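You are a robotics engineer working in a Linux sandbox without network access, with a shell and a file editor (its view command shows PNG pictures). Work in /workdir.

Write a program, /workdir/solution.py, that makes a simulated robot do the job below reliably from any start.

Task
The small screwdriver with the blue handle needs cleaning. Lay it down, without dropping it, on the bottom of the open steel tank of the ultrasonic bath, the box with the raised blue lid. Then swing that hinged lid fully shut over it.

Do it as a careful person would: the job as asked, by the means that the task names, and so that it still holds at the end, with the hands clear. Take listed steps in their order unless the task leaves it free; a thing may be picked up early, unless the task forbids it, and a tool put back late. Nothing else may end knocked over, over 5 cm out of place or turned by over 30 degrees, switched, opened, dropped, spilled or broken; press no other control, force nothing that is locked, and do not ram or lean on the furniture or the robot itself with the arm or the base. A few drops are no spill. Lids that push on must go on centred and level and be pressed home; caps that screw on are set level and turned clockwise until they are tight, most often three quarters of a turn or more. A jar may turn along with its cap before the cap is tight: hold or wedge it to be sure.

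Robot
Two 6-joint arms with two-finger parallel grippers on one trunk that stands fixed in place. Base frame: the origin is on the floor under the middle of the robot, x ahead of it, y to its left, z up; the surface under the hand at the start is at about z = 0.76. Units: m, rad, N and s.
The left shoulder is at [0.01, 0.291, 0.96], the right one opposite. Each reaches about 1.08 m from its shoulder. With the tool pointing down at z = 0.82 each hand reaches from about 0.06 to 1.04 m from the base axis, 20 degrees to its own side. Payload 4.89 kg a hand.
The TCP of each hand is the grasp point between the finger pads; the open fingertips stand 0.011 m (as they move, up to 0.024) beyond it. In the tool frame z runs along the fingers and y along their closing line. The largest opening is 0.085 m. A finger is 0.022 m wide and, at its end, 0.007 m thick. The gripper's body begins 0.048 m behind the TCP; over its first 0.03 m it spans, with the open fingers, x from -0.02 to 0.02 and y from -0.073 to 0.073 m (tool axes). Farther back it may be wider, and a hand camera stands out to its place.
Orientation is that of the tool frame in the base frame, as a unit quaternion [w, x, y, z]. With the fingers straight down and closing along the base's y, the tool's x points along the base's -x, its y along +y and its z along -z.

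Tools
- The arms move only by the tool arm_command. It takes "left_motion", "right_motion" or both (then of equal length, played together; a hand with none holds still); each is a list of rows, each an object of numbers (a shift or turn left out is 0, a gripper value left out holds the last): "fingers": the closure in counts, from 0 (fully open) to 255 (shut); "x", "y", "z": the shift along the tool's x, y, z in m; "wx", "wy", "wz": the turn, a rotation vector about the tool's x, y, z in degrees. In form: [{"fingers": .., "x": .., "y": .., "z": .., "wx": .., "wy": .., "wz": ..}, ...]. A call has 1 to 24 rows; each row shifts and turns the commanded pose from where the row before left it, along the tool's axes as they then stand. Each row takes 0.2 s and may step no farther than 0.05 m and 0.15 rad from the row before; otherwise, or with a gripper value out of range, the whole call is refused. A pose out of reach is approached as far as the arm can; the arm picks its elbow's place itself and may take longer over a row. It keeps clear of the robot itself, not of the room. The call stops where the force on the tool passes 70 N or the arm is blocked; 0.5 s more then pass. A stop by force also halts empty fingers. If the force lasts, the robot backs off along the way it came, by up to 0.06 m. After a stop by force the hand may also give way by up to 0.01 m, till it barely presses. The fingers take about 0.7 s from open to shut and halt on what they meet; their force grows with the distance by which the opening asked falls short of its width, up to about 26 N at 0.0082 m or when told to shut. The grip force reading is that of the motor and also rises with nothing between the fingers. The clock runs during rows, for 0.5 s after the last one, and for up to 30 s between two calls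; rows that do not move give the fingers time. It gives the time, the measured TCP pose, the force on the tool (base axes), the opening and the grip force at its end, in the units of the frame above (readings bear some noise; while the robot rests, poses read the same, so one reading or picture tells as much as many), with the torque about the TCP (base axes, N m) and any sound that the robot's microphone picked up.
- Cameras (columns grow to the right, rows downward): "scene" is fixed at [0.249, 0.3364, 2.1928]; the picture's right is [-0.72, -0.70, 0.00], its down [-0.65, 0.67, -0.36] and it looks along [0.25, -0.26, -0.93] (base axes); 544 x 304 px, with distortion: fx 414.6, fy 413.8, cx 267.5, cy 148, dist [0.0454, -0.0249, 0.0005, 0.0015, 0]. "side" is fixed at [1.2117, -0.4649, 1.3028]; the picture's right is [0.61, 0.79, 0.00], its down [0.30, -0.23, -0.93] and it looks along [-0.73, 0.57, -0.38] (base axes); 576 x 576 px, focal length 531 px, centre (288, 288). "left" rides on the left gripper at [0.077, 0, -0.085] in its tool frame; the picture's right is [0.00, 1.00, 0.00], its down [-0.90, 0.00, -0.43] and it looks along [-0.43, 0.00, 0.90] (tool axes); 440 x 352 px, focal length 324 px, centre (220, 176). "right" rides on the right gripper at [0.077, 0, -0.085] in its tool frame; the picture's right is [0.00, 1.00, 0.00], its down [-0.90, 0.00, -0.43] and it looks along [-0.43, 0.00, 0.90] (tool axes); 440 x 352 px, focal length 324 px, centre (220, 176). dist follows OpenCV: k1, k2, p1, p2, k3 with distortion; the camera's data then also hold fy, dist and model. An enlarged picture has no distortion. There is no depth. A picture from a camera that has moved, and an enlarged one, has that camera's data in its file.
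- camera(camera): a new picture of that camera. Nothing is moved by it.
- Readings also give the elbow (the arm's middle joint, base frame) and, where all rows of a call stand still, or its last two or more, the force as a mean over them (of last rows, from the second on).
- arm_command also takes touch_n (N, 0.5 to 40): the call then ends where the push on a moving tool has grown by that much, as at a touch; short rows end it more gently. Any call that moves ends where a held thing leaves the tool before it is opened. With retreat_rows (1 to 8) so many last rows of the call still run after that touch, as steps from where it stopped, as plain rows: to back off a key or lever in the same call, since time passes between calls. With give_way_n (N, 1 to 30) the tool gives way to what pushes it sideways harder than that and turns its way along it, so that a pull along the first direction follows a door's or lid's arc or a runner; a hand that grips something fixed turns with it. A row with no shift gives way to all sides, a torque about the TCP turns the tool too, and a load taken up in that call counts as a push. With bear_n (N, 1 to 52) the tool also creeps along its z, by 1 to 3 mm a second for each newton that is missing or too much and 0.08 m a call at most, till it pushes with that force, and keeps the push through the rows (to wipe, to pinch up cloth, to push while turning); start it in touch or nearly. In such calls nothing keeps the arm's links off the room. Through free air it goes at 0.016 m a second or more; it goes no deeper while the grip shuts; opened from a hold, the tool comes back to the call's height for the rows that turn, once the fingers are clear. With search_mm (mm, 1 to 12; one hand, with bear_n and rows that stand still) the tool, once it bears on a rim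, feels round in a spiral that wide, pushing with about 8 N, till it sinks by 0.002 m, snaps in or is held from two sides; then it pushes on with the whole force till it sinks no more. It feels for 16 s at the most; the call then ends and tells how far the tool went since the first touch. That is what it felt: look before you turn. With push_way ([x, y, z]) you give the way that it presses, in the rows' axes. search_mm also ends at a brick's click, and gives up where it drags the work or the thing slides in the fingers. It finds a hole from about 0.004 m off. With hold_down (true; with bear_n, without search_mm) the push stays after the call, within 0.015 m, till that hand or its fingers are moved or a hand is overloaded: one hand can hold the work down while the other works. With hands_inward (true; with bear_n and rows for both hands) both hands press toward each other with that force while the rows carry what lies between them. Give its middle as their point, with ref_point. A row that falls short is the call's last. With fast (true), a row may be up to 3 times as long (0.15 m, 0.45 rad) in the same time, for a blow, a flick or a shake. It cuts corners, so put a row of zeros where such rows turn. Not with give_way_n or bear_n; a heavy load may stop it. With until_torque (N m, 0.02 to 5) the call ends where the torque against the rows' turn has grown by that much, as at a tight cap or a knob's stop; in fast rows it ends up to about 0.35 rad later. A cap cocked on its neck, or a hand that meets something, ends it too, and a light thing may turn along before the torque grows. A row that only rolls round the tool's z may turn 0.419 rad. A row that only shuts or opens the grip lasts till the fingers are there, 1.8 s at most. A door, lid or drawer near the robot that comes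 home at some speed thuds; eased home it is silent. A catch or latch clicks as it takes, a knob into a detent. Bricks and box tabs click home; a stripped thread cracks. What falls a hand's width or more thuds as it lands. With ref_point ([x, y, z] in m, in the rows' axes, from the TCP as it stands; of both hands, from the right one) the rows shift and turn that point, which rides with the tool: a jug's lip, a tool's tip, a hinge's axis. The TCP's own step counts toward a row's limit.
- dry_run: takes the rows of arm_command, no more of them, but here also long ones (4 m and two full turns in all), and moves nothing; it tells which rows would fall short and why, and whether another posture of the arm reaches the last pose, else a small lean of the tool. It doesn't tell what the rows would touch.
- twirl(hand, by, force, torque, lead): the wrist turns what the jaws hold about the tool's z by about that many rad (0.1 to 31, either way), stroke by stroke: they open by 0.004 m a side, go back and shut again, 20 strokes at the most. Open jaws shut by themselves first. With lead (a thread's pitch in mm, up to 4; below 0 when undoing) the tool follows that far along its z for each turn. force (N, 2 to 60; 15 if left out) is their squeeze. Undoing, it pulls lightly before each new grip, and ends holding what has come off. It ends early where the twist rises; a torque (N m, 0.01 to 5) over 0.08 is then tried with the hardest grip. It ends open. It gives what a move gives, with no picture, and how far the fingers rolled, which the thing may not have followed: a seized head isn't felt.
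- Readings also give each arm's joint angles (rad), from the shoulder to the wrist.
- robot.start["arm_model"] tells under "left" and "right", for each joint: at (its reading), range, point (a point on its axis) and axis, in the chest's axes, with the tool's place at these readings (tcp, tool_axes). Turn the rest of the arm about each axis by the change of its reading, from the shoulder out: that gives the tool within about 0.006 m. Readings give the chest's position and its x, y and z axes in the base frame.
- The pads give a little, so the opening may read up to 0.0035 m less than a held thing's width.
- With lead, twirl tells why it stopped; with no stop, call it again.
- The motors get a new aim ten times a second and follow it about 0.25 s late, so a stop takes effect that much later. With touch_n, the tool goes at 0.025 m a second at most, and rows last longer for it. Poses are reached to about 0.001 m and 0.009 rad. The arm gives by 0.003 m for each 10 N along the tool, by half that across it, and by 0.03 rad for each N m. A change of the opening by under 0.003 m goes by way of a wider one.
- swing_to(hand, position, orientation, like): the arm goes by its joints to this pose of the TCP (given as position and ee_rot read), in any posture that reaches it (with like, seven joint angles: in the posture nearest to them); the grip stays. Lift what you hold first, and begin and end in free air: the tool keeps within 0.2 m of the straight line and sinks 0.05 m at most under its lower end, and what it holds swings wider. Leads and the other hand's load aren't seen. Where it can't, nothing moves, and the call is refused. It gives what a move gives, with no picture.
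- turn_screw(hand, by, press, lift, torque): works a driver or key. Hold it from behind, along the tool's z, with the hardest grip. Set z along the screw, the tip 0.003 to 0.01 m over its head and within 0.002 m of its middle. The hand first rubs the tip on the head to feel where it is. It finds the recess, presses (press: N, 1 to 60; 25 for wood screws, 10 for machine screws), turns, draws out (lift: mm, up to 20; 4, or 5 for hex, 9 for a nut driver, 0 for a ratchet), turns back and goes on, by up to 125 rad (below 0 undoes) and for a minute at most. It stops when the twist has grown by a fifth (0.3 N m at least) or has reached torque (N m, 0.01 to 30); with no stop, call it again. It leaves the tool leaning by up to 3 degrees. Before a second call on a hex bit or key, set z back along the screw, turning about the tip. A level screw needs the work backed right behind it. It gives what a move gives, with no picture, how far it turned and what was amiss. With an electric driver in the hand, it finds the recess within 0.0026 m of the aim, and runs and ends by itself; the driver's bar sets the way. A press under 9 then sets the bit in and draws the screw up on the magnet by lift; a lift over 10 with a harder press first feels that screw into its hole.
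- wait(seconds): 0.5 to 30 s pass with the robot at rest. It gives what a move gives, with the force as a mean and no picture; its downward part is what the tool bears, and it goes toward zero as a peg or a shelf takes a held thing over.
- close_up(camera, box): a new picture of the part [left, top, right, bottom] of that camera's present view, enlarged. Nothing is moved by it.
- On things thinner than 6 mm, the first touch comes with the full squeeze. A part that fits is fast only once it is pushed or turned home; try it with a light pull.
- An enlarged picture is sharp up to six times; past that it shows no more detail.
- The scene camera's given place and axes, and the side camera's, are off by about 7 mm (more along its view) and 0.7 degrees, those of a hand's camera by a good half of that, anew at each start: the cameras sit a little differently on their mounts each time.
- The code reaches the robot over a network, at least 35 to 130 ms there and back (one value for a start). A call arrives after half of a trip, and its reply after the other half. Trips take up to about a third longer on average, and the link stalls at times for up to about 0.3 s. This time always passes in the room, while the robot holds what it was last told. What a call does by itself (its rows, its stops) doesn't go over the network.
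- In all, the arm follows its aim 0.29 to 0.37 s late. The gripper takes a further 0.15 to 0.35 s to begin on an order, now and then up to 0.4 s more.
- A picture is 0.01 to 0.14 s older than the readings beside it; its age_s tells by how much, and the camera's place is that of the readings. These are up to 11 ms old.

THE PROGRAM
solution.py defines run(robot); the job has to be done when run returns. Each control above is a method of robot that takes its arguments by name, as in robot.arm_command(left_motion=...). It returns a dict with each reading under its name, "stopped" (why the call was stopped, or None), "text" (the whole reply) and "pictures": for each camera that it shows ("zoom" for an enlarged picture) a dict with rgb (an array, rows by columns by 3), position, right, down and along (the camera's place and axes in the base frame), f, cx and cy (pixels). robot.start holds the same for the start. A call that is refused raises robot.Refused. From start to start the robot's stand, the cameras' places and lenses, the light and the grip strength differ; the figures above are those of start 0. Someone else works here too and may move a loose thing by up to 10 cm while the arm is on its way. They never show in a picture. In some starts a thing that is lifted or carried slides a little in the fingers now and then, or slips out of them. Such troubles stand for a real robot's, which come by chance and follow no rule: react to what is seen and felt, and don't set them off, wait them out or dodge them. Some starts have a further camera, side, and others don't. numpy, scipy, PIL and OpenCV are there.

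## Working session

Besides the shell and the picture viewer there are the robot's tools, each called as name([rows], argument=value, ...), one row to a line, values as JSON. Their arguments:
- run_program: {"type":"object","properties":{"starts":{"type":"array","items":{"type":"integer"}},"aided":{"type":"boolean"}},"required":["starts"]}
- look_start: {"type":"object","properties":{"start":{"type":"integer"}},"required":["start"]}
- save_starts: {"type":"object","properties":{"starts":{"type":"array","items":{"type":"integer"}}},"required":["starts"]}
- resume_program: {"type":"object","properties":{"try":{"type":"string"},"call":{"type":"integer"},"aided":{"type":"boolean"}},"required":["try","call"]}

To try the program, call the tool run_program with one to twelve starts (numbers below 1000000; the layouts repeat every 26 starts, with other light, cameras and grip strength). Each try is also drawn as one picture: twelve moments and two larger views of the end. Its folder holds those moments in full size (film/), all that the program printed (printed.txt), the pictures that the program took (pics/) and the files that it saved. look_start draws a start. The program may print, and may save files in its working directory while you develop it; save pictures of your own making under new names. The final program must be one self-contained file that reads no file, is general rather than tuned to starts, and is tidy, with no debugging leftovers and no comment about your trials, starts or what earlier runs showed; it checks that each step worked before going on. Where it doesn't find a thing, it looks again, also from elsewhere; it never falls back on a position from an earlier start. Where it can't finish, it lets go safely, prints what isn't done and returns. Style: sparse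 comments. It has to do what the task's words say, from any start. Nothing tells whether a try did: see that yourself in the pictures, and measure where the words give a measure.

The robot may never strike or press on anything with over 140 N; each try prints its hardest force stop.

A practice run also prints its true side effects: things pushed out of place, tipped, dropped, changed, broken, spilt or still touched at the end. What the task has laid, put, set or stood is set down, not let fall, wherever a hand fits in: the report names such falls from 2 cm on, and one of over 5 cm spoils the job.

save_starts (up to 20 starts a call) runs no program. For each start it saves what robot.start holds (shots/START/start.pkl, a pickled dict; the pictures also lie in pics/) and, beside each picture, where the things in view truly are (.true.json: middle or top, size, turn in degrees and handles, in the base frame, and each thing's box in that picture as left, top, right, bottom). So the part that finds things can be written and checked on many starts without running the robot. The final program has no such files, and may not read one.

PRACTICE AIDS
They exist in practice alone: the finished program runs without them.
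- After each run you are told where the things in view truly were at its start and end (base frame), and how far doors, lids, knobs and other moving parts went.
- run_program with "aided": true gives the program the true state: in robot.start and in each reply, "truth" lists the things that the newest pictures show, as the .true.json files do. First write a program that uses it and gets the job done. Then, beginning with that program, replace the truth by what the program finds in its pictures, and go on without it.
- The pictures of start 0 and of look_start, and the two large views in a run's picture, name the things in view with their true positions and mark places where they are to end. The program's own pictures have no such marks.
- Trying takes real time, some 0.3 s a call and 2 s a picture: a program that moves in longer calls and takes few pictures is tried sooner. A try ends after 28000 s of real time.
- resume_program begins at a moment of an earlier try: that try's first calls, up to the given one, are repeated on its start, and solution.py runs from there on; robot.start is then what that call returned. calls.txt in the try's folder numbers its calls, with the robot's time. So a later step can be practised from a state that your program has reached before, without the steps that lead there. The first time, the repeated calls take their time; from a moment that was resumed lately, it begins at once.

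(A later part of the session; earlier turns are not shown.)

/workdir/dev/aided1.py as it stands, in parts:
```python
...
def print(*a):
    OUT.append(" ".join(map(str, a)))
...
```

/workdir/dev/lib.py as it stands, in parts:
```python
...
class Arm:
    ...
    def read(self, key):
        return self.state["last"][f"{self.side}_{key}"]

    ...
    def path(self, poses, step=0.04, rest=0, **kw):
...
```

```bash
cd /workdir
cat > dev/data.py <<'E'
import json, glob, numpy as np, cv2, os
def load(run):
    """list of (tag, pic dict, log entry) for the hand pictures of a run"""
    log=json.load(open(f'{run}/log.json'))
    files=[f for f in sorted(glob.glob(f'{run}/pics/*.png')) if not os.path.basename(f).startswith('000')]
    ent=[e for e in log[1:] if e['pics']]
    out=[]
    for f,e in zip(files,ent):
        out.append((e['tag'],pic(f),e))
    return out
def pic(f):
    d=json.load(open(f[:-4]+'.json'))
    p={k:(np.array(v) if isinstance(v,list) else v) for k,v in d.items()}
    p['rgb']=cv2.imread(f)[:,:,::-1].copy(); p['file']=f
    return p
E
cat > dev/vis.py <<'E'
import math
import numpy as np
import cv2
from scipy.optimize import least_squares
from scipy.spatial.transform import Rotation as Rot

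UP = np.array([0.0, 0, 1])


class View:
    """A picture with its camera; mount corrects the given camera pose (turn, shift)."""

    def __init__(self, pic, mount=None, fingers=None):
        self.rgb, self.f, self.c = pic["rgb"], pic["f"], np.array([pic["cx"], pic["cy"]]) - 0.5
        u, _, vt = np.linalg.svd(np.column_stack([pic["right"], pic["down"], pic["along"]]))
        self.R0, self.p0 = u @ vt, np.array(pic["position"], float)
        self.mount = np.zeros(6) if mount is None else mount
        self.free = np.full(self.rgb.shape[:2], 255, np.uint8)
        if fingers is not None:
            self.hide_fingers(fingers)

    @property
    def R(self):
        return self.R0 @ Rot.from_rotvec(self.mount[:3]).as_matrix()

    @property
    def p(self):
        return self.p0 + self.R0 @ self.mount[3:]

    def project(self, points):
        q = (points - self.p) @ self.R
        return self.c + self.f * q[..., :2] / np.maximum(q[..., 2:], 1e-3)

    def rays(self, uv):
        uv = (np.asarray(uv, float) - self.c) / self.f
        d = np.concatenate([uv, np.ones_like(uv[..., :1])], -1) @ self.R.T
        return d / np.linalg.norm(d, axis=-1, keepdims=True)

    def on_plane(self, uv, z):
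        d = self.rays(uv)
        return self.p + d * (z - self.p[2]) / np.minimum(d[..., 2:], -1e-3)

    def hide_fingers(self, opening):
        tip = finger_reach(opening)
        for s in (-1, 1):
            pts = [(x, s * (opening / 2 + y), z) for x, ys, z in
                   ((0.016, (-0.005, 0.018), tip + 0.007), (0.022, (-0.005, 0.035), tip - 0.035), (0.026, (-0.005 - opening / 3, 0.05), -0.05), (-0.02, (-0.005, 0.018), tip))
                   for y in ys]
            q = (np.array(pts) - CAM) @ CAM_AXES
            uv = self.c + self.f * q[:, :2] / q[:, 2:]
            cv2.fillConvexPoly(self.free, cv2.convexHull(uv.round().astype(np.int32)), 0)


CAM = np.array([0.077, 0, -0.085])
CAM_AXES = np.array([[0, 1, 0], [-0.902, 0, -0.4317], [-0.4317, 0, 0.902]]).T


def finger_reach(opening):
    return float(np.interp(opening, [0, 0.02, 0.04, 0.06, 0.0853], [0.0242, 0.0243, 0.0226, 0.019, 0.011]))


def crossing(origins, dirs, weights):
    """Points nearest to bundles of rays (views x points)."""
    M = (np.eye(3) - dirs[..., :, None] * dirs[..., None, :]) * weights[..., None, None]
    b = np.einsum("vnij,vj->ni", M, origins)
    return np.linalg.solve(M.sum(0) + 1e-9 * np.eye(3), b[..., None])[..., 0]


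def tracks(views):
    sift = cv2.SIFT_create(contrastThreshold=0.012, enable_precise_upscale=True)
    found = []
    for v in views:
        kp, des = sift.detectAndCompute(cv2.cvtColor(v.rgb, cv2.COLOR_RGB2GRAY), v.free)
        keep = [i for i, k in enumerate(kp) if k.size < 14]
        found.append((np.array([kp[i].pt for i in keep]).reshape(-1, 2), des[keep] if keep else np.zeros((0, 128), np.float32)))
    group = {}
    for a in range(len(views)):
        for b in range(a):
            if min(len(found[a][0]), len(found[b][0])) < 2:
                continue
            da, db = views[a].rays(found[a][0]), views[b].rays(found[b][0])
            base = views[a].p - views[b].p
            if np.linalg.norm(base) < 0.01:
                continue
            normal = np.cross(da, base)
            off = np.abs(normal / np.linalg.norm(normal, axis=1, keepdims=True) @ db.T)
            fa, fb = found[a][1], found[b][1]
            dist = np.sqrt(np.maximum((fa ** 2).sum(1)[:, None] + (fb ** 2).sum(1) - 2 * fa @ fb.T, 0))
            dist[off > 0.05] = 1e3
            two = np.partition(dist, 1, axis=1)
            for i, j in enumerate(dist.argmin(1)):
                if two[i, 0] < min(0.75 * two[i, 1], 220) and dist[:, j].argmin() == i:
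                    ka, kb = (a, *found[a][0][i]), (b, *found[b][0][j])
                    joined = group.get(ka, {ka}) | group.get(kb, {kb})
                    if len({k[0] for k in joined}) == len(joined):
                        group.update({k: joined for k in joined})
    sets = [s for s in {id(s): s for s in group.values()}.values() if len(s) >= 3]
    uv, seen = np.zeros((len(views), len(sets), 2)), np.zeros((len(views), len(sets)))
    for n, s in enumerate(sets):
        for i, x, y in s:
            uv[i, n], seen[i, n] = (x, y), 1
    return uv, seen


def calibrate(views):
    """Fit the mount that the views share, from features seen in three or more of them."""
    mount = views[0].mount
    uv, seen = tracks(views)
    prior = np.array([0.007] * 3 + [0.004] * 3)

    def misses(x):
        mount[:] = x * prior
        pts = crossing(np.array([v.p for v in views]), np.array([v.rays(u) for v, u in zip(views, uv)]), seen)
        return pts, np.array([v.project(pts) - u for v, u in zip(views, uv)]) * seen[..., None]

    x = np.zeros(6)
    for gate, scale in ((12, 1.0), (2.0, 0.3), (1.0, 0.2)):
        pts, miss = misses(x)
        good = (np.linalg.norm(miss, axis=2).max(0) < gate) & (pts[:, 2] > 0.74)
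        uv, seen = uv[:, good], seen[:, good]
        fit = least_squares(lambda x: np.r_[misses(x)[1][seen > 0].ravel(), 0.3 * x], x, loss="soft_l1", f_scale=scale)
        x = fit.x
    pts, miss = misses(x)
    spread = np.sqrt(np.diag(np.linalg.inv(fit.jac.T @ fit.jac))) * 0.3 * prior
    return pts, spread, np.sqrt((miss[seen > 0] ** 2).mean())
E
cat > dev/t_cal.py <<'E'
import sys,time; sys.path.insert(0,'dev')
from data import *; from vis import *
np.set_printoptions(precision=2,suppress=True,linewidth=200)
for run in ['runs/005_start0']+[f'runs/006_start{s}' for s in range(1,9)]:
    D=load(run)
    for tags in (('surveyL','sdL'),('surveyR','bath'),('surveyR','bath','sdR')):
        m=np.zeros(6); t=time.time()
        V=[View(p,m,0.0853) for tag,p,e in D if tag in tags]
        pts,sp,rms=calibrate(V)
        z=pts[:,2]; zz=z[z<0.775]
        print(run[-6:],tags[-1],len(pts),np.degrees(m[:3]),m[3:]*1000,'sd',np.degrees(sp[:3]),sp[3:]*1000,'rms %.2f'%rms,'z10/50 %.4f %.4f'%tuple(np.percentile(zz,[10,50])),'%.1fs'%(time.time()-t))
E
python3 dev/t_cal.py
```

```text
start0 sdL 85 [ 0.23 -0.2  -0.86] [ 3.79  5.76 -0.17] sd [0.08 0.08 0.12] [0.71 0.61 0.95] rms 0.28 z10/50 0.7605 0.7666 1.1s
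start0 bath 23 [ 0.27  0.1  -0.26] [ 2.92  0.38 12.17] sd [0.11 0.16 0.25] [0.89 0.91 2.78] rms 0.22 z10/50 0.7636 0.7638 0.8s
start0 sdR 31 [ 0.35 -0.01  0.01] [ 3.35  0.65 13.24] sd [0.1  0.08 0.06] [0.59 0.68 0.95] rms 0.24 z10/50 0.7618 0.7639 1.1s
start1 sdL 95 [-0.    0.05 -0.35] [ 1.22  1.2  -2.27] sd [0.05 0.07 0.1 ] [0.59 0.48 0.74] rms 0.27 z10/50 0.7594 0.7663 1.1s
start1 bath 29 [ 0.07  0.05 -0.52] [-1.03  0.96 -0.6 ] sd [0.2  0.14 0.25] [0.96 1.38 1.08] rms 0.24 z10/50 0.7615 0.7625 0.8s
start1 sdR 37 [-0.1  -0.05 -0.27] [-0.58 -0.18 -0.9 ] sd [0.09 0.1  0.06] [0.81 0.68 0.77] rms 0.26 z10/50 0.7619 0.7641 1.1s
start2 sdL 126 [-0.16  0.12  0.23] [ 3.63 -3.39 -0.25] sd [0.05 0.05 0.08] [0.46 0.44 0.72] rms 0.28 z10/50 0.7598 0.7665 1.5s
start2 bath 15 [ 0.26 -0.31  0.43] [-1.44  2.18  6.28] sd [0.17 0.23 0.39] [1.32 1.34 3.48] rms 0.25 z10/50 0.7583 0.7611 0.7s
start2 sdR 20 [ 0.1  -0.1   0.16] [-2.33  0.67  3.56] sd [0.13 0.12 0.06] [0.93 1.   0.87] rms 0.24 z10/50 0.7577 0.7613 1.0s
start3 sdL 125 [-0.12 -0.29 -0.29] [ 1.55  2.68 -2.61] sd [0.06 0.05 0.08] [0.45 0.51 0.7 ] rms 0.28 z10/50 0.7609 0.7654 1.4s
start3 bath 19 [ 0.08 -0.05 -0.3 ] [  5.54  -2.42 -11.95] sd [0.15 0.18 0.31] [1.19 1.35 3.18] rms 0.28 z10/50 0.7610 0.7638 0.8s
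start3 sdR 26 [ 0.06 -0.03 -0.19] [  5.44  -3.07 -10.9 ] sd [0.14 0.09 0.1 ] [0.78 1.05 2.06] rms 0.26 z10/50 0.7595 0.7633 1.1s
start4 sdL 70 [-0.24  0.13  0.28] [-1.64  0.42  2.95] sd [0.08 0.1  0.13] [0.81 0.69 1.01] rms 0.27 z10/50 0.7606 0.7654 1.0s
start4 bath 22 [ 0.19 -0.   -0.49] [-0.04 -0.77 -0.42] sd [0.21 0.16 0.26] [1.06 1.47 1.34] rms 0.24 z10/50 0.7616 0.7645 0.8s
start4 sdR 27 [ 0.13 -0.12 -0.29] [ 0.36 -1.43  1.08] sd [0.11 0.11 0.07] [0.86 0.89 0.95] rms 0.26 z10/50 0.7620 0.7643 1.1s
start5 sdL 126 [-0.1  -0.17  0.19] [ 2.84 -3.36 -5.18] sd [0.05 0.05 0.08] [0.45 0.45 0.74] rms 0.29 z10/50 0.7607 0.7673 1.4s
start5 bath 14 [ 0.25 -0.19 -0.03] [ 1.6  -3.24 -1.67] sd [0.16 0.18 0.28] [1.15 1.1  2.85] rms 0.22 z10/50 0.7628 0.7661 0.7s
start5 sdR 20 [ 0.23 -0.23 -0.24] [ 2.24 -3.35 -1.11] sd [0.13 0.11 0.08] [0.84 1.02 1.21] rms 0.24 z10/50 0.7606 0.7631 1.0s
start6 sdL 85 [ 0.15 -0.45  0.22] [ 0.05  0.8  -4.01] sd [0.09 0.07 0.11] [0.61 0.75 1.05] rms 0.28 z10/50 0.7611 0.7657 1.1sTraceback (most recent call last):
  File "/workdir/dev/t_cal.py", line 11, in <module>
    print(run[-6:],tags[-1],len(pts),np.degrees(m[:3]),m[3:]*1000,'sd',np.degrees(sp[:3]),sp[3:]*1000,'rms %.2f'%rms,'z10/50 %.4f %.4f'%tuple(np.percentile(zz,[10,50])),'%.1fs'%(time.time()-t))
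                                                                                                                                              ~~~~~~~~~~~~~^^^^^^^^^^^^
    return _quantile_unchecked(
        a, q, axis, out, overwrite_input, method, keepdims, weights)
    return _ureduce(a,
                    func=_quantile_ureduce_func,
    ...<5 lines>...
                    overwrite_input=overwrite_input,
                    method=method)
    r = func(a, **kwargs)
    result = _quantile(arr,
                       quantiles=q,
    ...<2 lines>...
                       out=out,
                       weights=wgt)
    slices_having_nans = np.isnan(arr[-1, ...])
                                  ~~~^^^^^^^^^
IndexError: index -1 is out of bounds for axis 0 with size 0
```

```bash
cd /workdir; cat > dev/t_bath.py <<'E'
import sys,time; sys.path.insert(0,'dev')
from data import *; from vis import *
run=sys.argv[1]
D=load(run); m=np.zeros(6)
V=[View(p,m,0.0853) for tag,p,e in D if tag in ('surveyR','bath','sdR')]
calibrate(V)
b=np.array(D[0][2]['bath']['top']); b[2]=0.76
def rect(x0,x1,y0,y1,z): return np.array([[x0,y0,z],[x1,y0,z],[x1,y1,z],[x0,y1,z]])
th=math.radians(100)
def lid(x,r,n=0): return np.array([x,-0.058+r*math.cos(th)-n*math.sin(th),0.122+r*math.sin(th)+n*math.cos(th)])
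polys=[rect(-.09,.09,-.06,.06,.12),rect(-.078,.078,-.048,.048,.12),rect(-.09,.09,.06,.093,.053),np.array([lid(-.09,0),lid(-.09,.12),lid(-.025,.12),lid(-.025,.135),lid(.025,.135),lid(.025,.12),lid(.09,.12),lid(.09,0)])]
ims=[]
for v in (V[1],V[2],V[3],V[4]):
    k=3
    im=cv2.resize(v.rgb[:,:,::-1],None,fx=k,fy=k,interpolation=cv2.INTER_CUBIC)
    for P in polys:
        uv=(v.project(P+b)+0.5)*k-0.5
        for q in uv: cv2.circle(im,tuple((q*16).round().astype(int)),40,(0,0,255),1,cv2.LINE_AA,4)
    ims.append(im[120:870,250:1050])
cv2.imwrite('dev/a.png',np.vstack([np.hstack(ims[:2]),np.hstack(ims[2:])]))
E
python3 dev/t_bath.py runs/006_start1
```

```text
(no output)
```

View /workdir/dev/a.png

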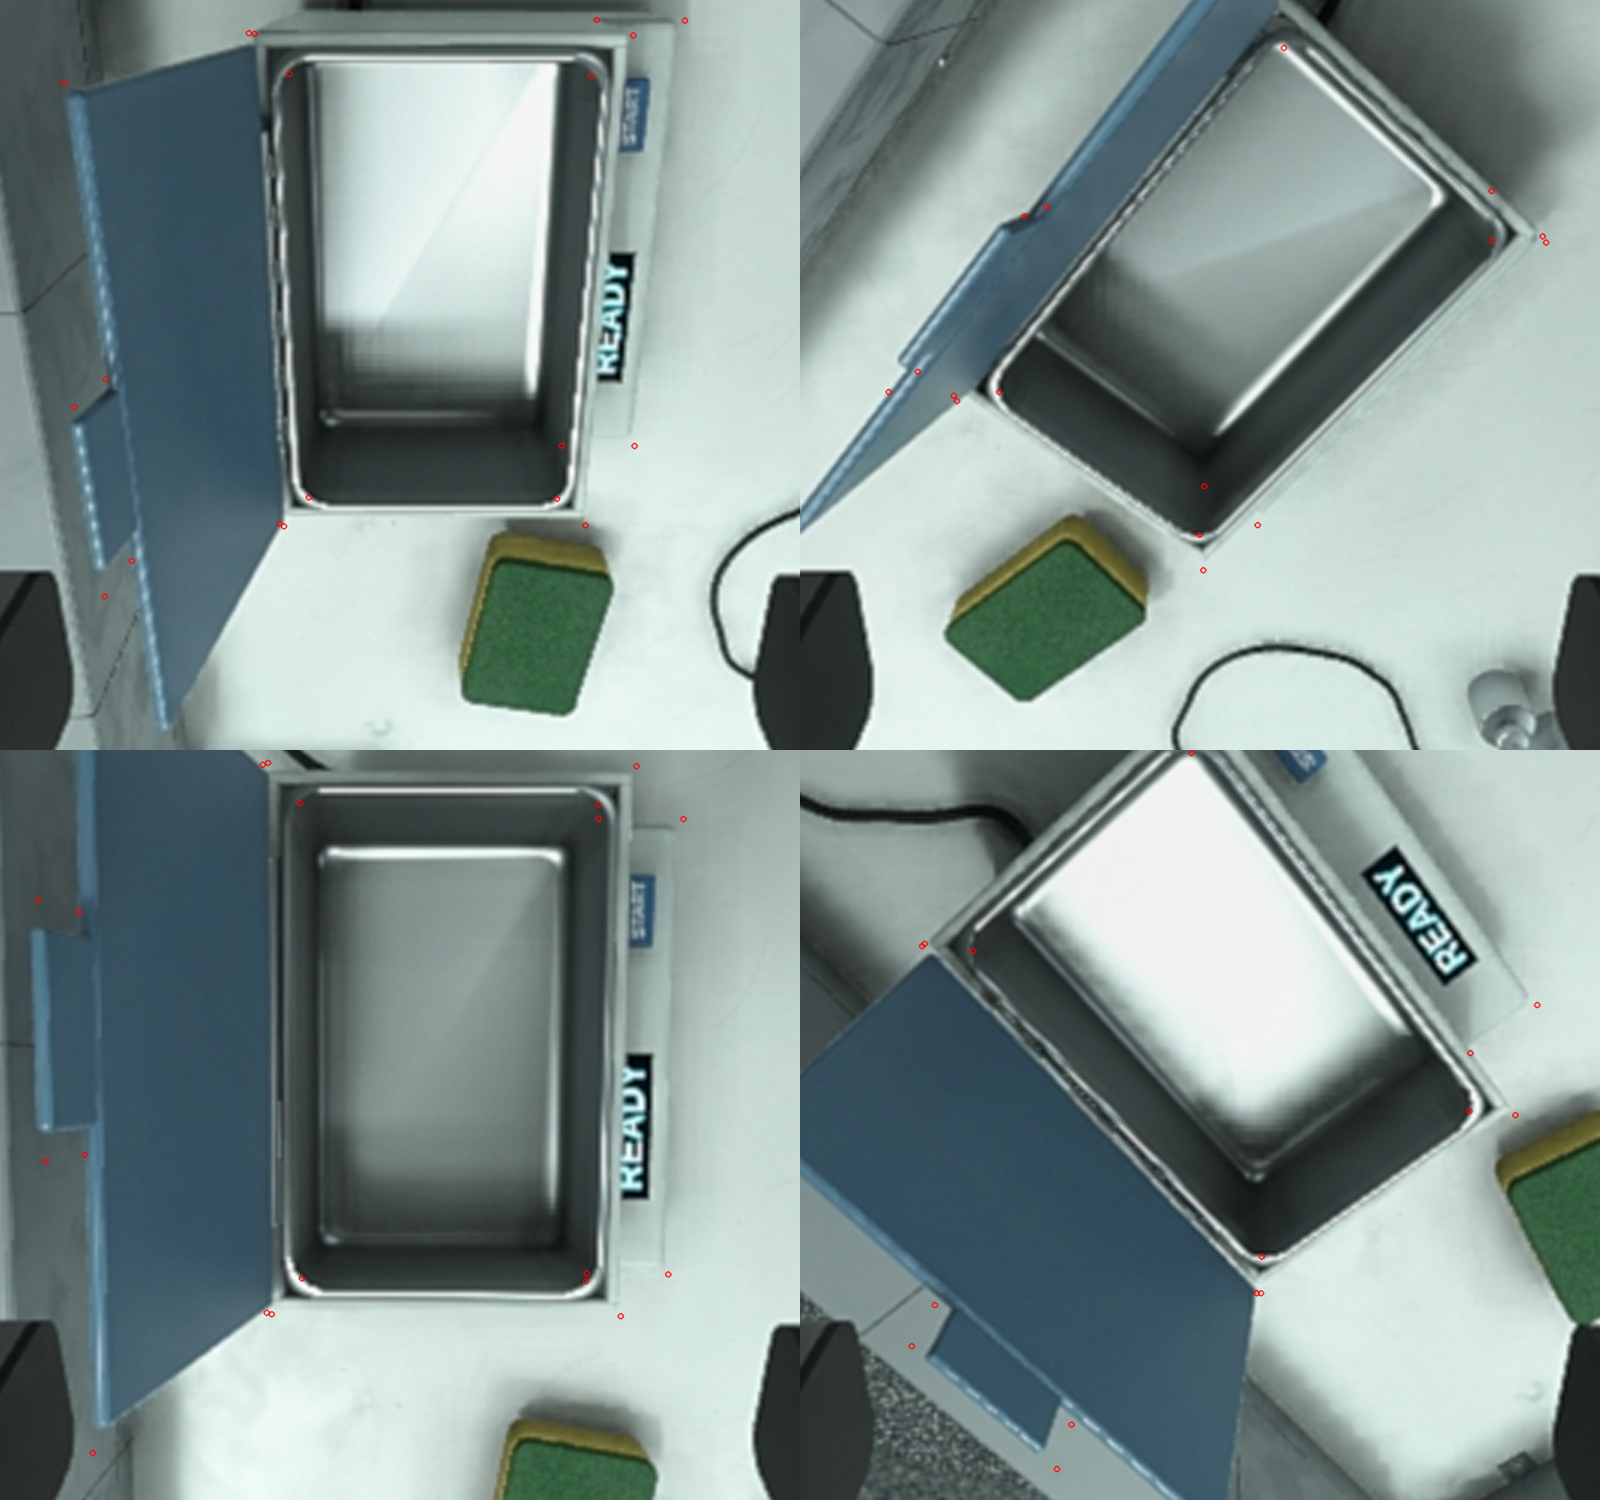

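```bash
cd /workdir; cat > dev/t_col.py <<'E'
import sys,time; sys.path.insert(0,'dev')
from data import *; from vis import *
np.set_printoptions(precision=2,suppress=True,linewidth=200)
def white(rgb):
    px=rgb[::3,::3].reshape(-1,3).astype(float); l=px.mean(1)
    sel=px[(l>np.percentile(l,65))&(l<np.percentile(l,92))]
    return np.median(sel,0)
def col(v,P,w):
    u=v.project(np.array(P,float)).round().astype(int)
    c=np.median(v.rgb[u[1]-1:u[1]+2,u[0]-1:u[0]+2].reshape(-1,3),0)/w
    return '%.2f/%.2f/%.2f'%(c.mean(),(c[2]-c[0])/c.sum(),(c[2]-c[1])/(c[2]-c[0]+1e-6))
tiles=[]
for run in ['runs/005_start0']+[f'runs/006_start{s}' for s in range(1,9)]:
    D=load(run); m=np.zeros(6); m2=np.zeros(6)
    V=[View(p,m,0.0853) for tag,p,e in D if tag in ('surveyL','sdL')]; calibrate(V)
    W=[View(p,m2,0.0853) for tag,p,e in D if tag in ('surveyR','bath','sdR')]
    c=np.array(D[0][2]['sd']['centre']); d=np.array([math.cos(math.radians(142)),math.sin(math.radians(142)),0]); b=np.array(D[0][2]['bath']['top'])
    w=white(V[0].rgb); w2=white(W[0].rgb)
    e=[e for tag,p,e in D if tag=='sdR'][0]; c2=np.array(e['sd']['centre'])
    print(run[-1],w,w2,'h',col(V[1],c-0.035*d,w),'h2',col(W[-1],c2+[0.035,0,0],w2),'mat',col(V[1],c+[-0.1,0.08,-.008],w),'matsh',col(V[1],c+[0.03,0.05,-.008],w),'tray',col(V[1],c+[0.06,0.14,-.008],w),'lid',col(W[1],b+[0,-0.068,0.12],w2),col(W[0],b+[0,-0.068,0.12],w2))
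    if run[-1] in '0258':
        for tag,p,e in D:
            if tag in('pre2',) and 'left' in p['file'] or tag=='laid':
                v=View(p,m); c=np.array(e['sd']['centre']); a=math.radians(e['sd']['yaw']); d=np.array([math.cos(a),math.sin(a),0]); n=np.cross(UP,d)
                g,s=np.meshgrid(np.arange(-0.07,0.07,0.0002),np.arange(-0.016,0.016,0.0002))
                uv=v.project(c+g[...,None]*d+s[...,None]*n).astype(np.float32)
                im=cv2.remap(v.rgb[:,:,::-1],uv[...,0],uv[...,1],cv2.INTER_CUBIC)
                for x in range(0,700,50): im[:12,x]=(0,0,255)
                for y in range(5,160,25): im[y,:12]=(0,0,255)
                tiles.append(im)
cv2.imwrite('dev/a.png',np.vstack([np.hstack(tiles[i:i+2]) for i in range(0,len(tiles),2)]))
E
python3 dev/t_col.py
```

```text
0 [182. 205. 203.] [190. 202. 198.] h 0.29/0.37/0.56 h2 0.47/0.32/0.58 mat 0.53/0.32/0.53 matsh 0.40/0.33/0.54 tray 0.44/0.34/0.34 lid 0.40/0.16/0.44 0.42/0.15/0.43
1 [183. 205. 206.] [204. 223. 217.] h 0.26/0.32/0.58 h2 0.46/0.30/0.59 mat 0.56/0.33/0.52 matsh 0.36/0.34/0.54 tray 0.46/0.31/0.37 lid 0.35/0.17/0.43 0.34/0.17/0.45
2 [180. 200. 202.] [180. 205. 213.] h 0.27/0.35/0.60 h2 0.43/0.37/0.56 mat 0.58/0.32/0.52 matsh 0.41/0.32/0.57 tray 0.56/0.29/0.35 lid 0.48/0.16/0.46 0.42/0.16/0.46
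3 [204. 220. 215.] [208. 225. 219.] h 0.25/0.32/0.57 h2 0.41/0.25/0.58 mat 0.52/0.31/0.51 matsh 0.37/0.30/0.58 tray 0.48/0.29/0.34 lid 0.36/0.16/0.48 0.43/0.14/0.45
4 [186. 197. 188.] [207. 214. 203.] h 0.28/0.35/0.56 h2 0.40/0.34/0.58 mat 0.56/0.32/0.53 matsh 0.42/0.32/0.56 tray 0.50/0.28/0.36 lid 0.38/0.16/0.45 0.40/0.16/0.43
5 [185. 201. 202.] [198. 224. 235.] h 0.31/0.36/0.57 h2 0.44/0.34/0.58 mat 0.59/0.32/0.53 matsh 0.44/0.34/0.54 tray 0.47/0.34/0.35 lid 0.40/0.17/0.46 0.43/0.16/0.47
6 [181. 202. 211.] [233. 254. 255.] h 0.35/0.34/0.59 h2 0.46/0.32/0.61 mat 0.65/0.31/0.52 matsh 0.49/0.33/0.55 tray 0.50/0.33/0.35 lid 0.37/0.17/0.49 0.44/0.15/0.47
7 [187. 207. 214.] [192. 224. 242.] h 0.27/0.35/0.57 h2 0.45/0.32/0.58 mat 0.55/0.32/0.53 matsh 0.38/0.33/0.56 tray 0.47/0.30/0.37 lid 0.36/0.17/0.46 0.38/0.17/0.44
8 [169. 188. 186.] [182. 210. 210.] h 0.28/0.36/0.57 h2 0.46/0.33/0.57 mat 0.57/0.32/0.52 matsh 0.41/0.33/0.55 tray 0.49/0.31/0.35 lid 0.42/0.16/0.43 0.44/0.16/0.43
```

View /workdir/dev/a.png

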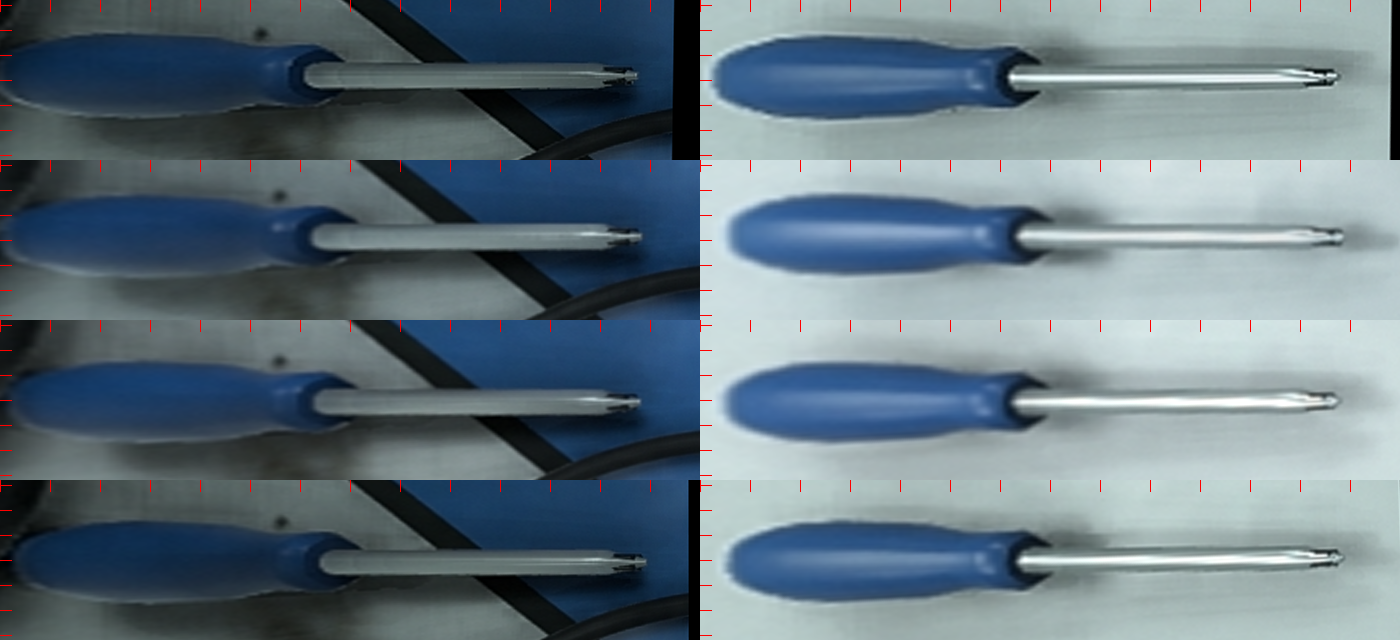

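```bash
cd /workdir
cat >> dev/vis.py <<'E'


def unit(v):
    return v / np.maximum(np.linalg.norm(v, axis=-1, keepdims=True), 1e-9)


def sample(img, uv):
    uv = uv.astype(np.float32)
    flat = uv.reshape(-1, uv.shape[-2], 2) if uv.ndim > 1 else uv.reshape(1, 1, 2)
    out = cv2.remap(img, flat, None, cv2.INTER_LINEAR, borderMode=cv2.BORDER_CONSTANT)
    return out.reshape(uv.shape[:-1] + img.shape[2:])


def white_of(rgb):
    px = rgb[::2, ::2].reshape(-1, 3).astype(np.float32)
    level = px.mean(1)
    lo, hi = np.percentile(level, [65, 92])
    bright = px[(level >= lo) & (level <= hi)]
    clean = px[(px.max(1) < 248) & (level > 0.7 * lo) & (px.min(1) > 0.7 * px.max(1))]
    tint = np.median(clean / clean.mean(1, keepdims=True), 0) if len(clean) > 200 else np.ones(3)
    return (tint * np.median(bright.mean(1))).astype(np.float32)


def outline(view, model):
    """Where the rounded edges of a model show in a view, and their outward normals there."""
    at, along, out, radius = model[:4]
    n = unit(np.cross(along, at - view.p))
    side = (n * out).sum(1)
    n *= np.sign(side)[:, None]
    uv = view.project(at + n * radius[:, None])
    return uv, view.project(at + n * (radius[:, None] + 0.001)) - uv, np.abs(side)


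def find_edges(view, model, reach):
    """Search across each model edge. Its cue weighs the colour channels; a zero cue takes any change."""
    uv, per_mm, facing = outline(view, model)
    normal, cue = unit(per_mm), model[4]
    steps = np.linspace(-1, 1, 21)
    span = np.maximum(np.linalg.norm(per_mm, axis=1) * reach * 1000, 1.6)
    line = uv[:, None] + normal[:, None] * (span[:, None] * steps)[..., None]
    change = sample(view.smooth, line + normal[:, None] * 0.75) - sample(view.smooth, line - normal[:, None] * 0.75)
    free = np.sqrt((change[..., 2] - change[..., 0]) ** 2 + (0.45 * change.mean(-1)) ** 2)
    strength = np.where(cue.any(1)[:, None], (change * cue[:, None]).sum(-1), free)
    k = (strength * (1 - 0.4 * steps ** 2)).argmax(1)
    inner = np.clip(k, 1, len(steps) - 2)
    a, b, c = (strength[np.arange(len(k)), inner + i] for i in (-1, 0, 1))
    shift = steps[inner] + 0.1 * np.clip((a - c) / (2 * np.minimum(a - 2 * b + c, -1e-6)), -2, 2)
    seen = (sample(view.free, line).min(1) == 255) & (facing > 0.1)
    weight = np.clip((b - 0.008) / 0.04, 0, 1) * seen * (np.abs(shift) < 0.9)
    return uv + normal * (shift * span)[:, None], normal, weight, seen
E
python3 - <<'E'
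s=open('/workdir/dev/vis.py').read()
s=s.replace("def __init__(self, pic, mount=None, fingers=None):","def __init__(self, pic, mount=None, fingers=None, white=None):")
s=s.replace("        if fingers is not None:\n","        self.free[:2] = self.free[-2:] = self.free[:, :2] = self.free[:, -2:] = 0\n        self.white = white_of(self.rgb) if white is None else white\n        self.smooth = cv2.GaussianBlur(self.rgb.astype(np.float32) / self.white, (0, 0), 0.7)\n        if fingers is not None:\n")
open('/workdir/dev/vis.py','w').write(s)
E
cat > dev/t_learn.py <<'E'
import sys,time; sys.path.insert(0,'dev')
from data import *; from vis import *
np.set_printoptions(precision=2,suppress=True,linewidth=200)
names='a r0 r1 ta r2 n0 n1 rad hx hy hz'.split()
d0=np.array([.086,.001,.116,.0195,.133,.002,.004,.0018,.083,.0545,.119])
def model(pose,d):
    a,r0,r1,ta,r2,n0,n1,rad,hx,hy,hz=d
    x,y,yaw,th=pose
    X=np.array([math.cos(yaw),math.sin(yaw),0]); Y=np.cross(UP,X); o=np.array([x,y,0.76])
    er=math.cos(th)*Y+math.sin(th)*UP; en=np.cross(X,er); h=o-0.058*Y+0.122*UP
    L=lambda x,r,n: h+x*X+r*er+n*en
    H=lambda x,y: o+x*X+y*Y+hz*UP
    blue,light=(1,0,-1),(.2,.2,.2)
    E=[(L(-a*.9,r0,n0),L(a*.9,r0,n0),-er,rad,blue,12),(L(-ta*.8,r2,n1),L(ta*.8,r2,n1),er,rad,blue,8),(H(-.07,hy),H(.07,hy),Y,0,light,14)]
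    for s in (-1,1):
        E+=[(L(s*a,.008,n0),L(s*a,.11,n0),s*X,rad,blue,14),(L(s*.035,r1,n0),L(s*.08,r1,n0),er,rad,blue,8),(L(s*ta,.124,n1),L(s*ta,.130,n1),s*X,rad,blue,2),(H(s*hx,-.04),H(s*hx,.045),s*X,0,light,10)]
    at=np.vstack([np.linspace(e[0],e[1],e[5]) for e in E]); n=[e[5] for e in E]
    rep=lambda v: np.repeat(np.array(v,float),n,0)
    return at,rep([unit(e[1]-e[0]) for e in E]),rep([e[2] for e in E]),rep([e[3] for e in E]),rep([e[4] for e in E])
res=[]
for run in ['runs/005_start0']+[f'runs/006_start{s}' for s in range(1,9)]:
    D=load(run); m=np.zeros(6); w=white_of([p for tag,p,e in D if tag=='surveyR'][0]['rgb'])
    V=[View(p,m,0.0853,w) for tag,p,e in D if tag in ('surveyR','bath','sdR')]
    pts,sp,_=calibrate(V); m0=m.copy(); sp=np.minimum(sp,[.007]*3+[.004]*3)
    V=V[:6]
    b=np.array(D[0][2]['bath']['top']); pose=np.array([b[0],b[1]+0.0003,0,math.radians(100)]); d=d0.copy()
    for reach in (.004,.002,.0012,.0012):
        F=[find_edges(v,model(pose,d),reach) for v in V]
        def f(x):
            m[:]=m0+x[:6]*0.001; M=model(pose,d0+x[6:]*0.001)
            return np.concatenate([((outline(v,M)[0]-q)*n).sum(1)*w for v,(q,n,w,_) in zip(V,F)]+[x[:6]*.001/sp*0.3,x[6:]*0.05])
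        r=least_squares(f,np.r_[m-m0,d-d0]*1000,loss='soft_l1',f_scale=0.3); f(r.x); d=d0+r.x[6:]*.001
    print(run[-1],d*1000,'m',np.degrees(m[:3]),m[3:]*1000,'rms %.2f'%np.sqrt((r.fun**2).mean()))
    res.append(d)
print(names); print(np.median(res,0)*1000, np.std(res,0)*1000)
ims=[]
for v,(q,n,w,_) in list(zip(V,F))[1:5]:
    k=3; im=cv2.resize(v.rgb[:,:,::-1],None,fx=k,fy=k,interpolation=cv2.INTER_CUBIC)
    for u,a,ww in zip(outline(v,model(pose,d))[0],q,w):
        cv2.circle(im,tuple((((u+.5)*k-.5)*16).round().astype(int)),24,(0,0,255),-1,cv2.LINE_AA,4)
        if ww>0.3: cv2.circle(im,tuple((((a+.5)*k-.5)*16).round().astype(int)),20,(0,255,0),-1,cv2.LINE_AA,4)
    ims.append(im[120:870,250:1050])
cv2.imwrite('dev/a.png',cv2.resize(np.vstack([np.hstack(ims[:2]),np.hstack(ims[2:])]),None,fx=.8,fy=.8,interpolation=cv2.INTER_AREA))
E
python3 dev/t_learn.py
```

```text
0 [ 84.42   2.7  113.15  17.61 131.19   1.06   1.33   1.94  81.36  51.39 118.41] m [ 0.34 -0.03  0.1 ] [ 3.19  0.33 14.63] rms 0.27
1 [ 84.12   2.97 112.46  17.68 130.57   1.04   1.07   1.93  81.09  50.79 118.32] m [ 0.14 -0.12 -0.27] [-0.45  0.62  2.68] rms 0.26
2 [ 84.19   2.51 112.09  17.19 130.35   1.69   1.9    2.42  81.77  51.62 118.01] m [ 0.22 -0.08  0.3 ] [-3.06  0.24  4.64] rms 0.29
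3 [ 84.09   2.48 112.55  17.56 130.82   1.28   1.42   1.92  81.41  50.95 117.62] m [ 0.13 -0.02 -0.11] [ 4.69 -3.73 -9.12] rms 0.27
4 [ 83.74   2.6  111.34  17.51 129.68   0.99   0.95   2.    80.69  50.91 118.52] m [ 0.22 -0.22 -0.12] [ 0.34 -1.99  4.17] rms 0.33
5 [ 83.79   2.49 111.28  17.55 129.43   1.05   1.13   2.08  81.03  50.75 117.29] m [ 0.32 -0.18 -0.12] [ 1.31 -3.08  2.94] rms 0.23
6 [ 84.74   2.46 113.04  17.86 130.94   1.12   1.41   1.96  81.72  51.58 117.87] m [0.1  0.44 0.13] [ 0.28  1.06 -0.01] rms 0.25
7 [ 84.58   3.34 113.69  17.39 131.78   1.44   1.74   2.25  82.01  51.7  119.39] m [0.05 0.17 0.08] [  2.36   2.29 -10.96] rms 0.25
8 [ 84.48   3.27 113.57  17.52 131.7    0.93   1.12   2.06  81.39  51.67 118.61] m [-0.11  0.01  0.11] [-2.64  1.19  8.52] rms 0.27
['a', 'r0', 'r1', 'ta', 'r2', 'n0', 'n1', 'rad', 'hx', 'hy', 'hz']
[ 84.19   2.6  112.55  17.55 130.82   1.06   1.33   2.    81.39  51.39 118.32] [0.33 0.33 0.83 0.18 0.76 0.23 0.3  0.16 0.39 0.38 0.58]
```

View /workdir/dev/a.png

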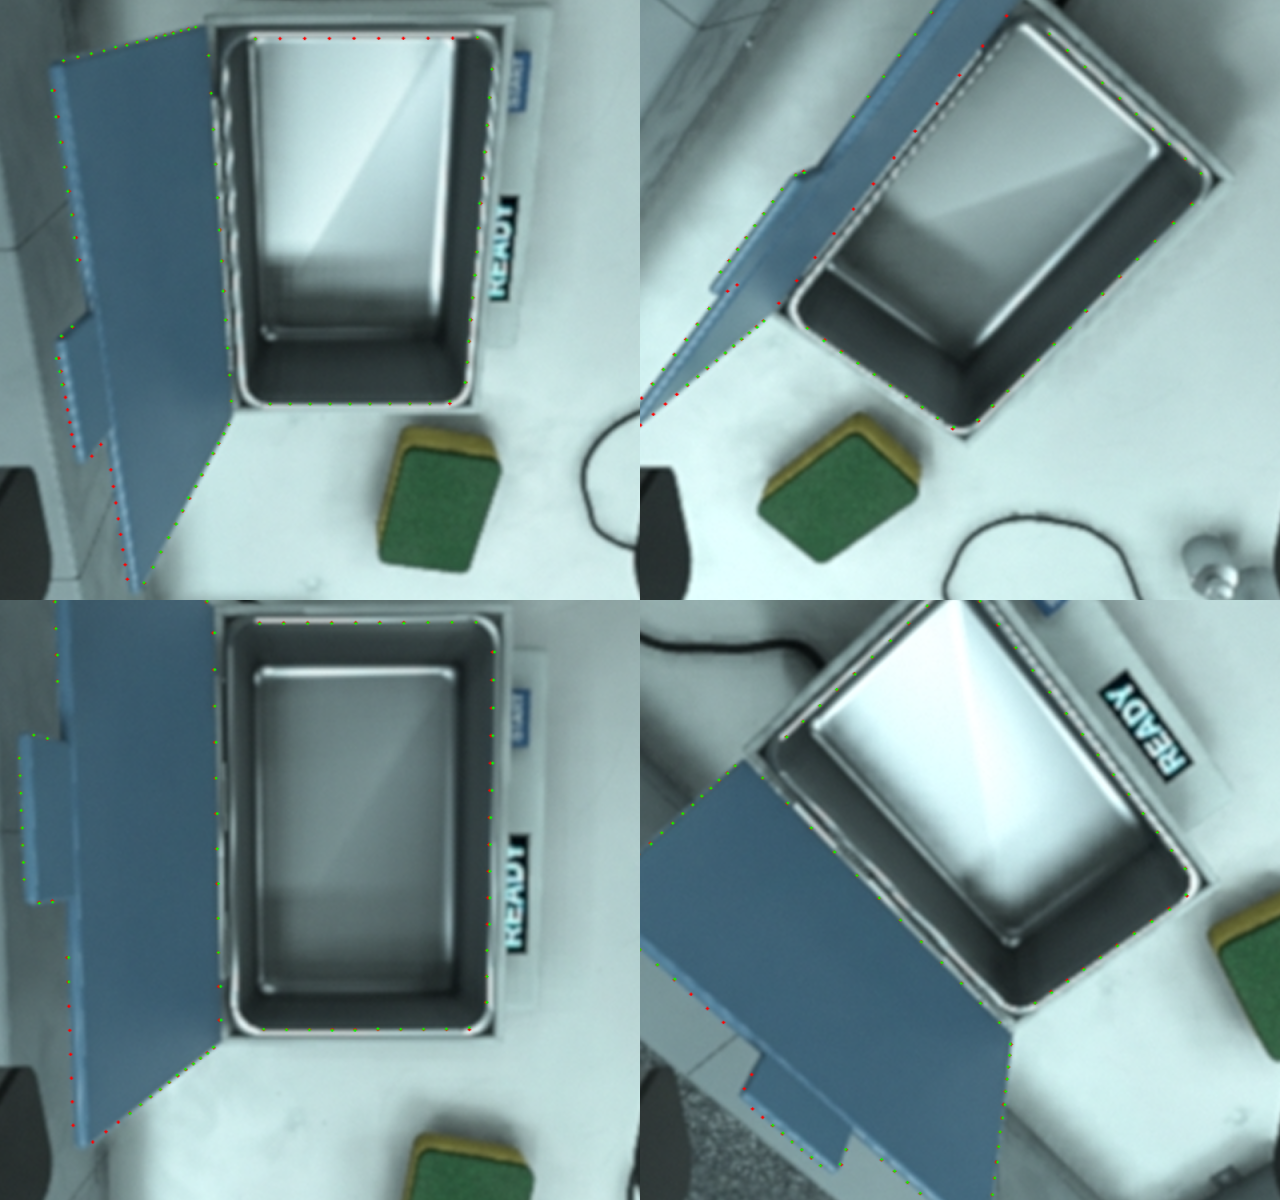

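```bash
cd /workdir; cat > dev/t_learn2.py <<'E'
import sys,time; sys.path.insert(0,'dev')
from data import *; from vis import *
np.set_printoptions(precision=2,suppress=True,linewidth=200)
src=open('dev/t_learn.py').read()
exec(src[src.index('names='):src.index('res=[]')])
d0=np.array([.0845,.0027,.1135,.0176,.1315,.0011,.0013,.002,.0815,.0515,.1185])
R=[]
for run in ['runs/005_start0']+[f'runs/006_start{s}' for s in range(1,9)]:
    D=load(run); m=np.zeros(6); w=white_of([p for tag,p,e in D if tag=='surveyR'][0]['rgb'])
    V=[View(p,m,0.0853,w) for tag,p,e in D if tag in ('surveyR','bath','sdR')]
    pts,sp,_=calibrate(V); uv,seen=tracks(V)
    def misses(V,uv,seen):
        pts=crossing(np.array([v.p for v in V]),np.array([v.rays(u) for v,u in zip(V,uv)]),seen)
        return pts,np.array([v.project(pts)-u for v,u in zip(V,uv)])*seen[...,None]
    pts,mi=misses(V,uv,seen); g=(np.linalg.norm(mi,axis=2).max(0)<1.0)&(pts[:,2]>.74)
    b=np.array(D[0][2]['bath']['top'])
    R.append(dict(V=V,m=m,uv=uv[:,g],seen=seen[:,g],pose=np.array([b[0],b[1]+0.0004,0,math.radians(100)])))
from scipy.sparse import lil_matrix
x=np.r_[np.zeros(11),np.concatenate([r['m']*1000 for r in R])]
for reach in (.004,.003,.0015):
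    for r in R: r['F']=[find_edges(v,model(r['pose'],d0+x[:11]*.001),reach) for v in r['V'][:6]]
    def one(i,x):
        r=R[i]; r['m'][:]=x[11+6*i:17+6*i]*.001; M=model(r['pose'],d0+x[:11]*.001)
        return [((outline(v,M)[0]-q)*n).sum(1)*w*0.5 for v,(q,n,w,_) in zip(r['V'],r['F'])]+[misses(r['V'],r['uv'],r['seen'])[1][r['seen']>0].ravel()]
    f=lambda x: np.concatenate(sum([one(i,x) for i in range(len(R))],[]))
    ns=[sum(map(len,one(i,x))) for i in range(len(R))]; S=lil_matrix((sum(ns),len(x))); S[:,:11]=1
    for i,(a,n) in enumerate(zip(np.cumsum([0]+ns),ns)): S[a:a+n,11+6*i:17+6*i]=1
    x=least_squares(f,x,loss='soft_l1',f_scale=0.2,jac_sparsity=S,max_nfev=15).x; f(x)
    print(dict(zip(names,((d0+x[:11]*.001)*1000).round(1).tolist())))
n=[12,8,14]+[14,8,2,10]*2; e=np.cumsum([0]+n)
print('low tab front | side- top- tabs- rim- | side+ top+ tabs+ rim+')
for vi in range(6):
    T=[]
    for i,r in enumerate(R):
        q,nn,w,_=r['F'][vi]; res=((outline(r['V'][vi],model(r['pose'],d0+x[:11]*.001))[0]-q)*nn).sum(1)
        T.append([np.median(res[a:b][w[a:b]>.3]) if (w[a:b]>.3).any() else np.nan for a,b in zip(e,e[1:])])
    print(vi,np.nanmedian(T,0),np.nanstd(T,0))
for r in R: print(np.degrees(r['m'][:3]),r['m'][3:]*1000)
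E
python3 dev/t_learn2.py 2>&1 | grep -v -i warn
```

```text
{'a': 84.3, 'r0': 3.3, 'r1': 112.9, 'ta': 17.5, 'r2': 131.1, 'n0': 1.3, 'n1': 1.4, 'rad': 2.2, 'hx': 81.5, 'hy': 51.3, 'hz': 118.6}
{'a': 84.3, 'r0': 3.3, 'r1': 112.8, 'ta': 17.5, 'r2': 131.1, 'n0': 1.3, 'n1': 1.5, 'rad': 2.2, 'hx': 81.5, 'hy': 51.3, 'hz': 118.5}
{'a': 84.4, 'r0': 3.1, 'r1': 112.9, 'ta': 17.6, 'r2': 131.1, 'n0': 1.3, 'n1': 1.5, 'rad': 2.1, 'hx': 81.5, 'hy': 51.3, 'hz': 118.4}
low tab front | side- top- tabs- rim- | side+ top+ tabs+ rim+
0 [ 0.03  0.04  0.19  0.11  0.02  0.02  0.15  0.05  0.03  0.31 -0.03] [0.1  0.13 0.11 0.13 0.16 0.18 0.35 0.13 0.23 0.29 0.2 ]
1 [-0.04 -0.17  0.03  0.17 -0.13 -0.05 -0.11  0.01  0.02  0.21 -0.07] [0.11 0.22 0.15 0.2  0.21 0.34 0.22 0.12 0.04 0.   0.23]
2 [ 0.39  0.16  0.32 -0.09 -0.1  -0.03  0.18  0.18  0.06  0.58 -0.15] [0.11 0.2  0.2  0.15 0.15 0.31 0.25 0.25 0.26 0.68 0.27]
3 [-0.08 -0.06 -0.29 -0.   -0.13  0.02  0.3   0.03 -0.06 -0.39 -0.43] [0.2  0.23 0.23 0.13 0.18 0.27 0.26 0.11 0.2  0.26 0.24]
4 [-0.11  0.08 -0.26  0.04  0.12  0.24 -0.03 -0.23  0.05 -0.03 -0.24] [0.18 0.22 0.25 0.22 0.25 0.   0.17 0.22 0.18 0.36 0.15]
5 [ 0.2  -0.02  0.02  0.12 -0.    0.15  0.11 -0.18  0.02  0.19  0.06] [0.1  0.17 0.1  0.14 0.19 0.37 0.18 0.12 0.16 0.23 0.13]
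[ 0.29 -0.02  0.07] [ 3.13  0.09 14.18]
[ 0.07 -0.03 -0.28] [-0.81  0.53  0.67]
[ 0.22 -0.2   0.26] [-2.34  0.36  5.1 ]
[ 0.02 -0.01 -0.12] [  4.88  -4.09 -10.79]
[ 0.14 -0.12 -0.12] [-0.16 -1.99  0.94]
[ 0.3  -0.16 -0.09] [ 1.26 -2.55 -0.32]
[0.07 0.5  0.14] [-0.25  0.99  0.21]
[0.08 0.06 0.04] [ 2.93  2.07 -8.83]
[-0.18 -0.06  0.06] [-2.43  0.66  8.81]
```

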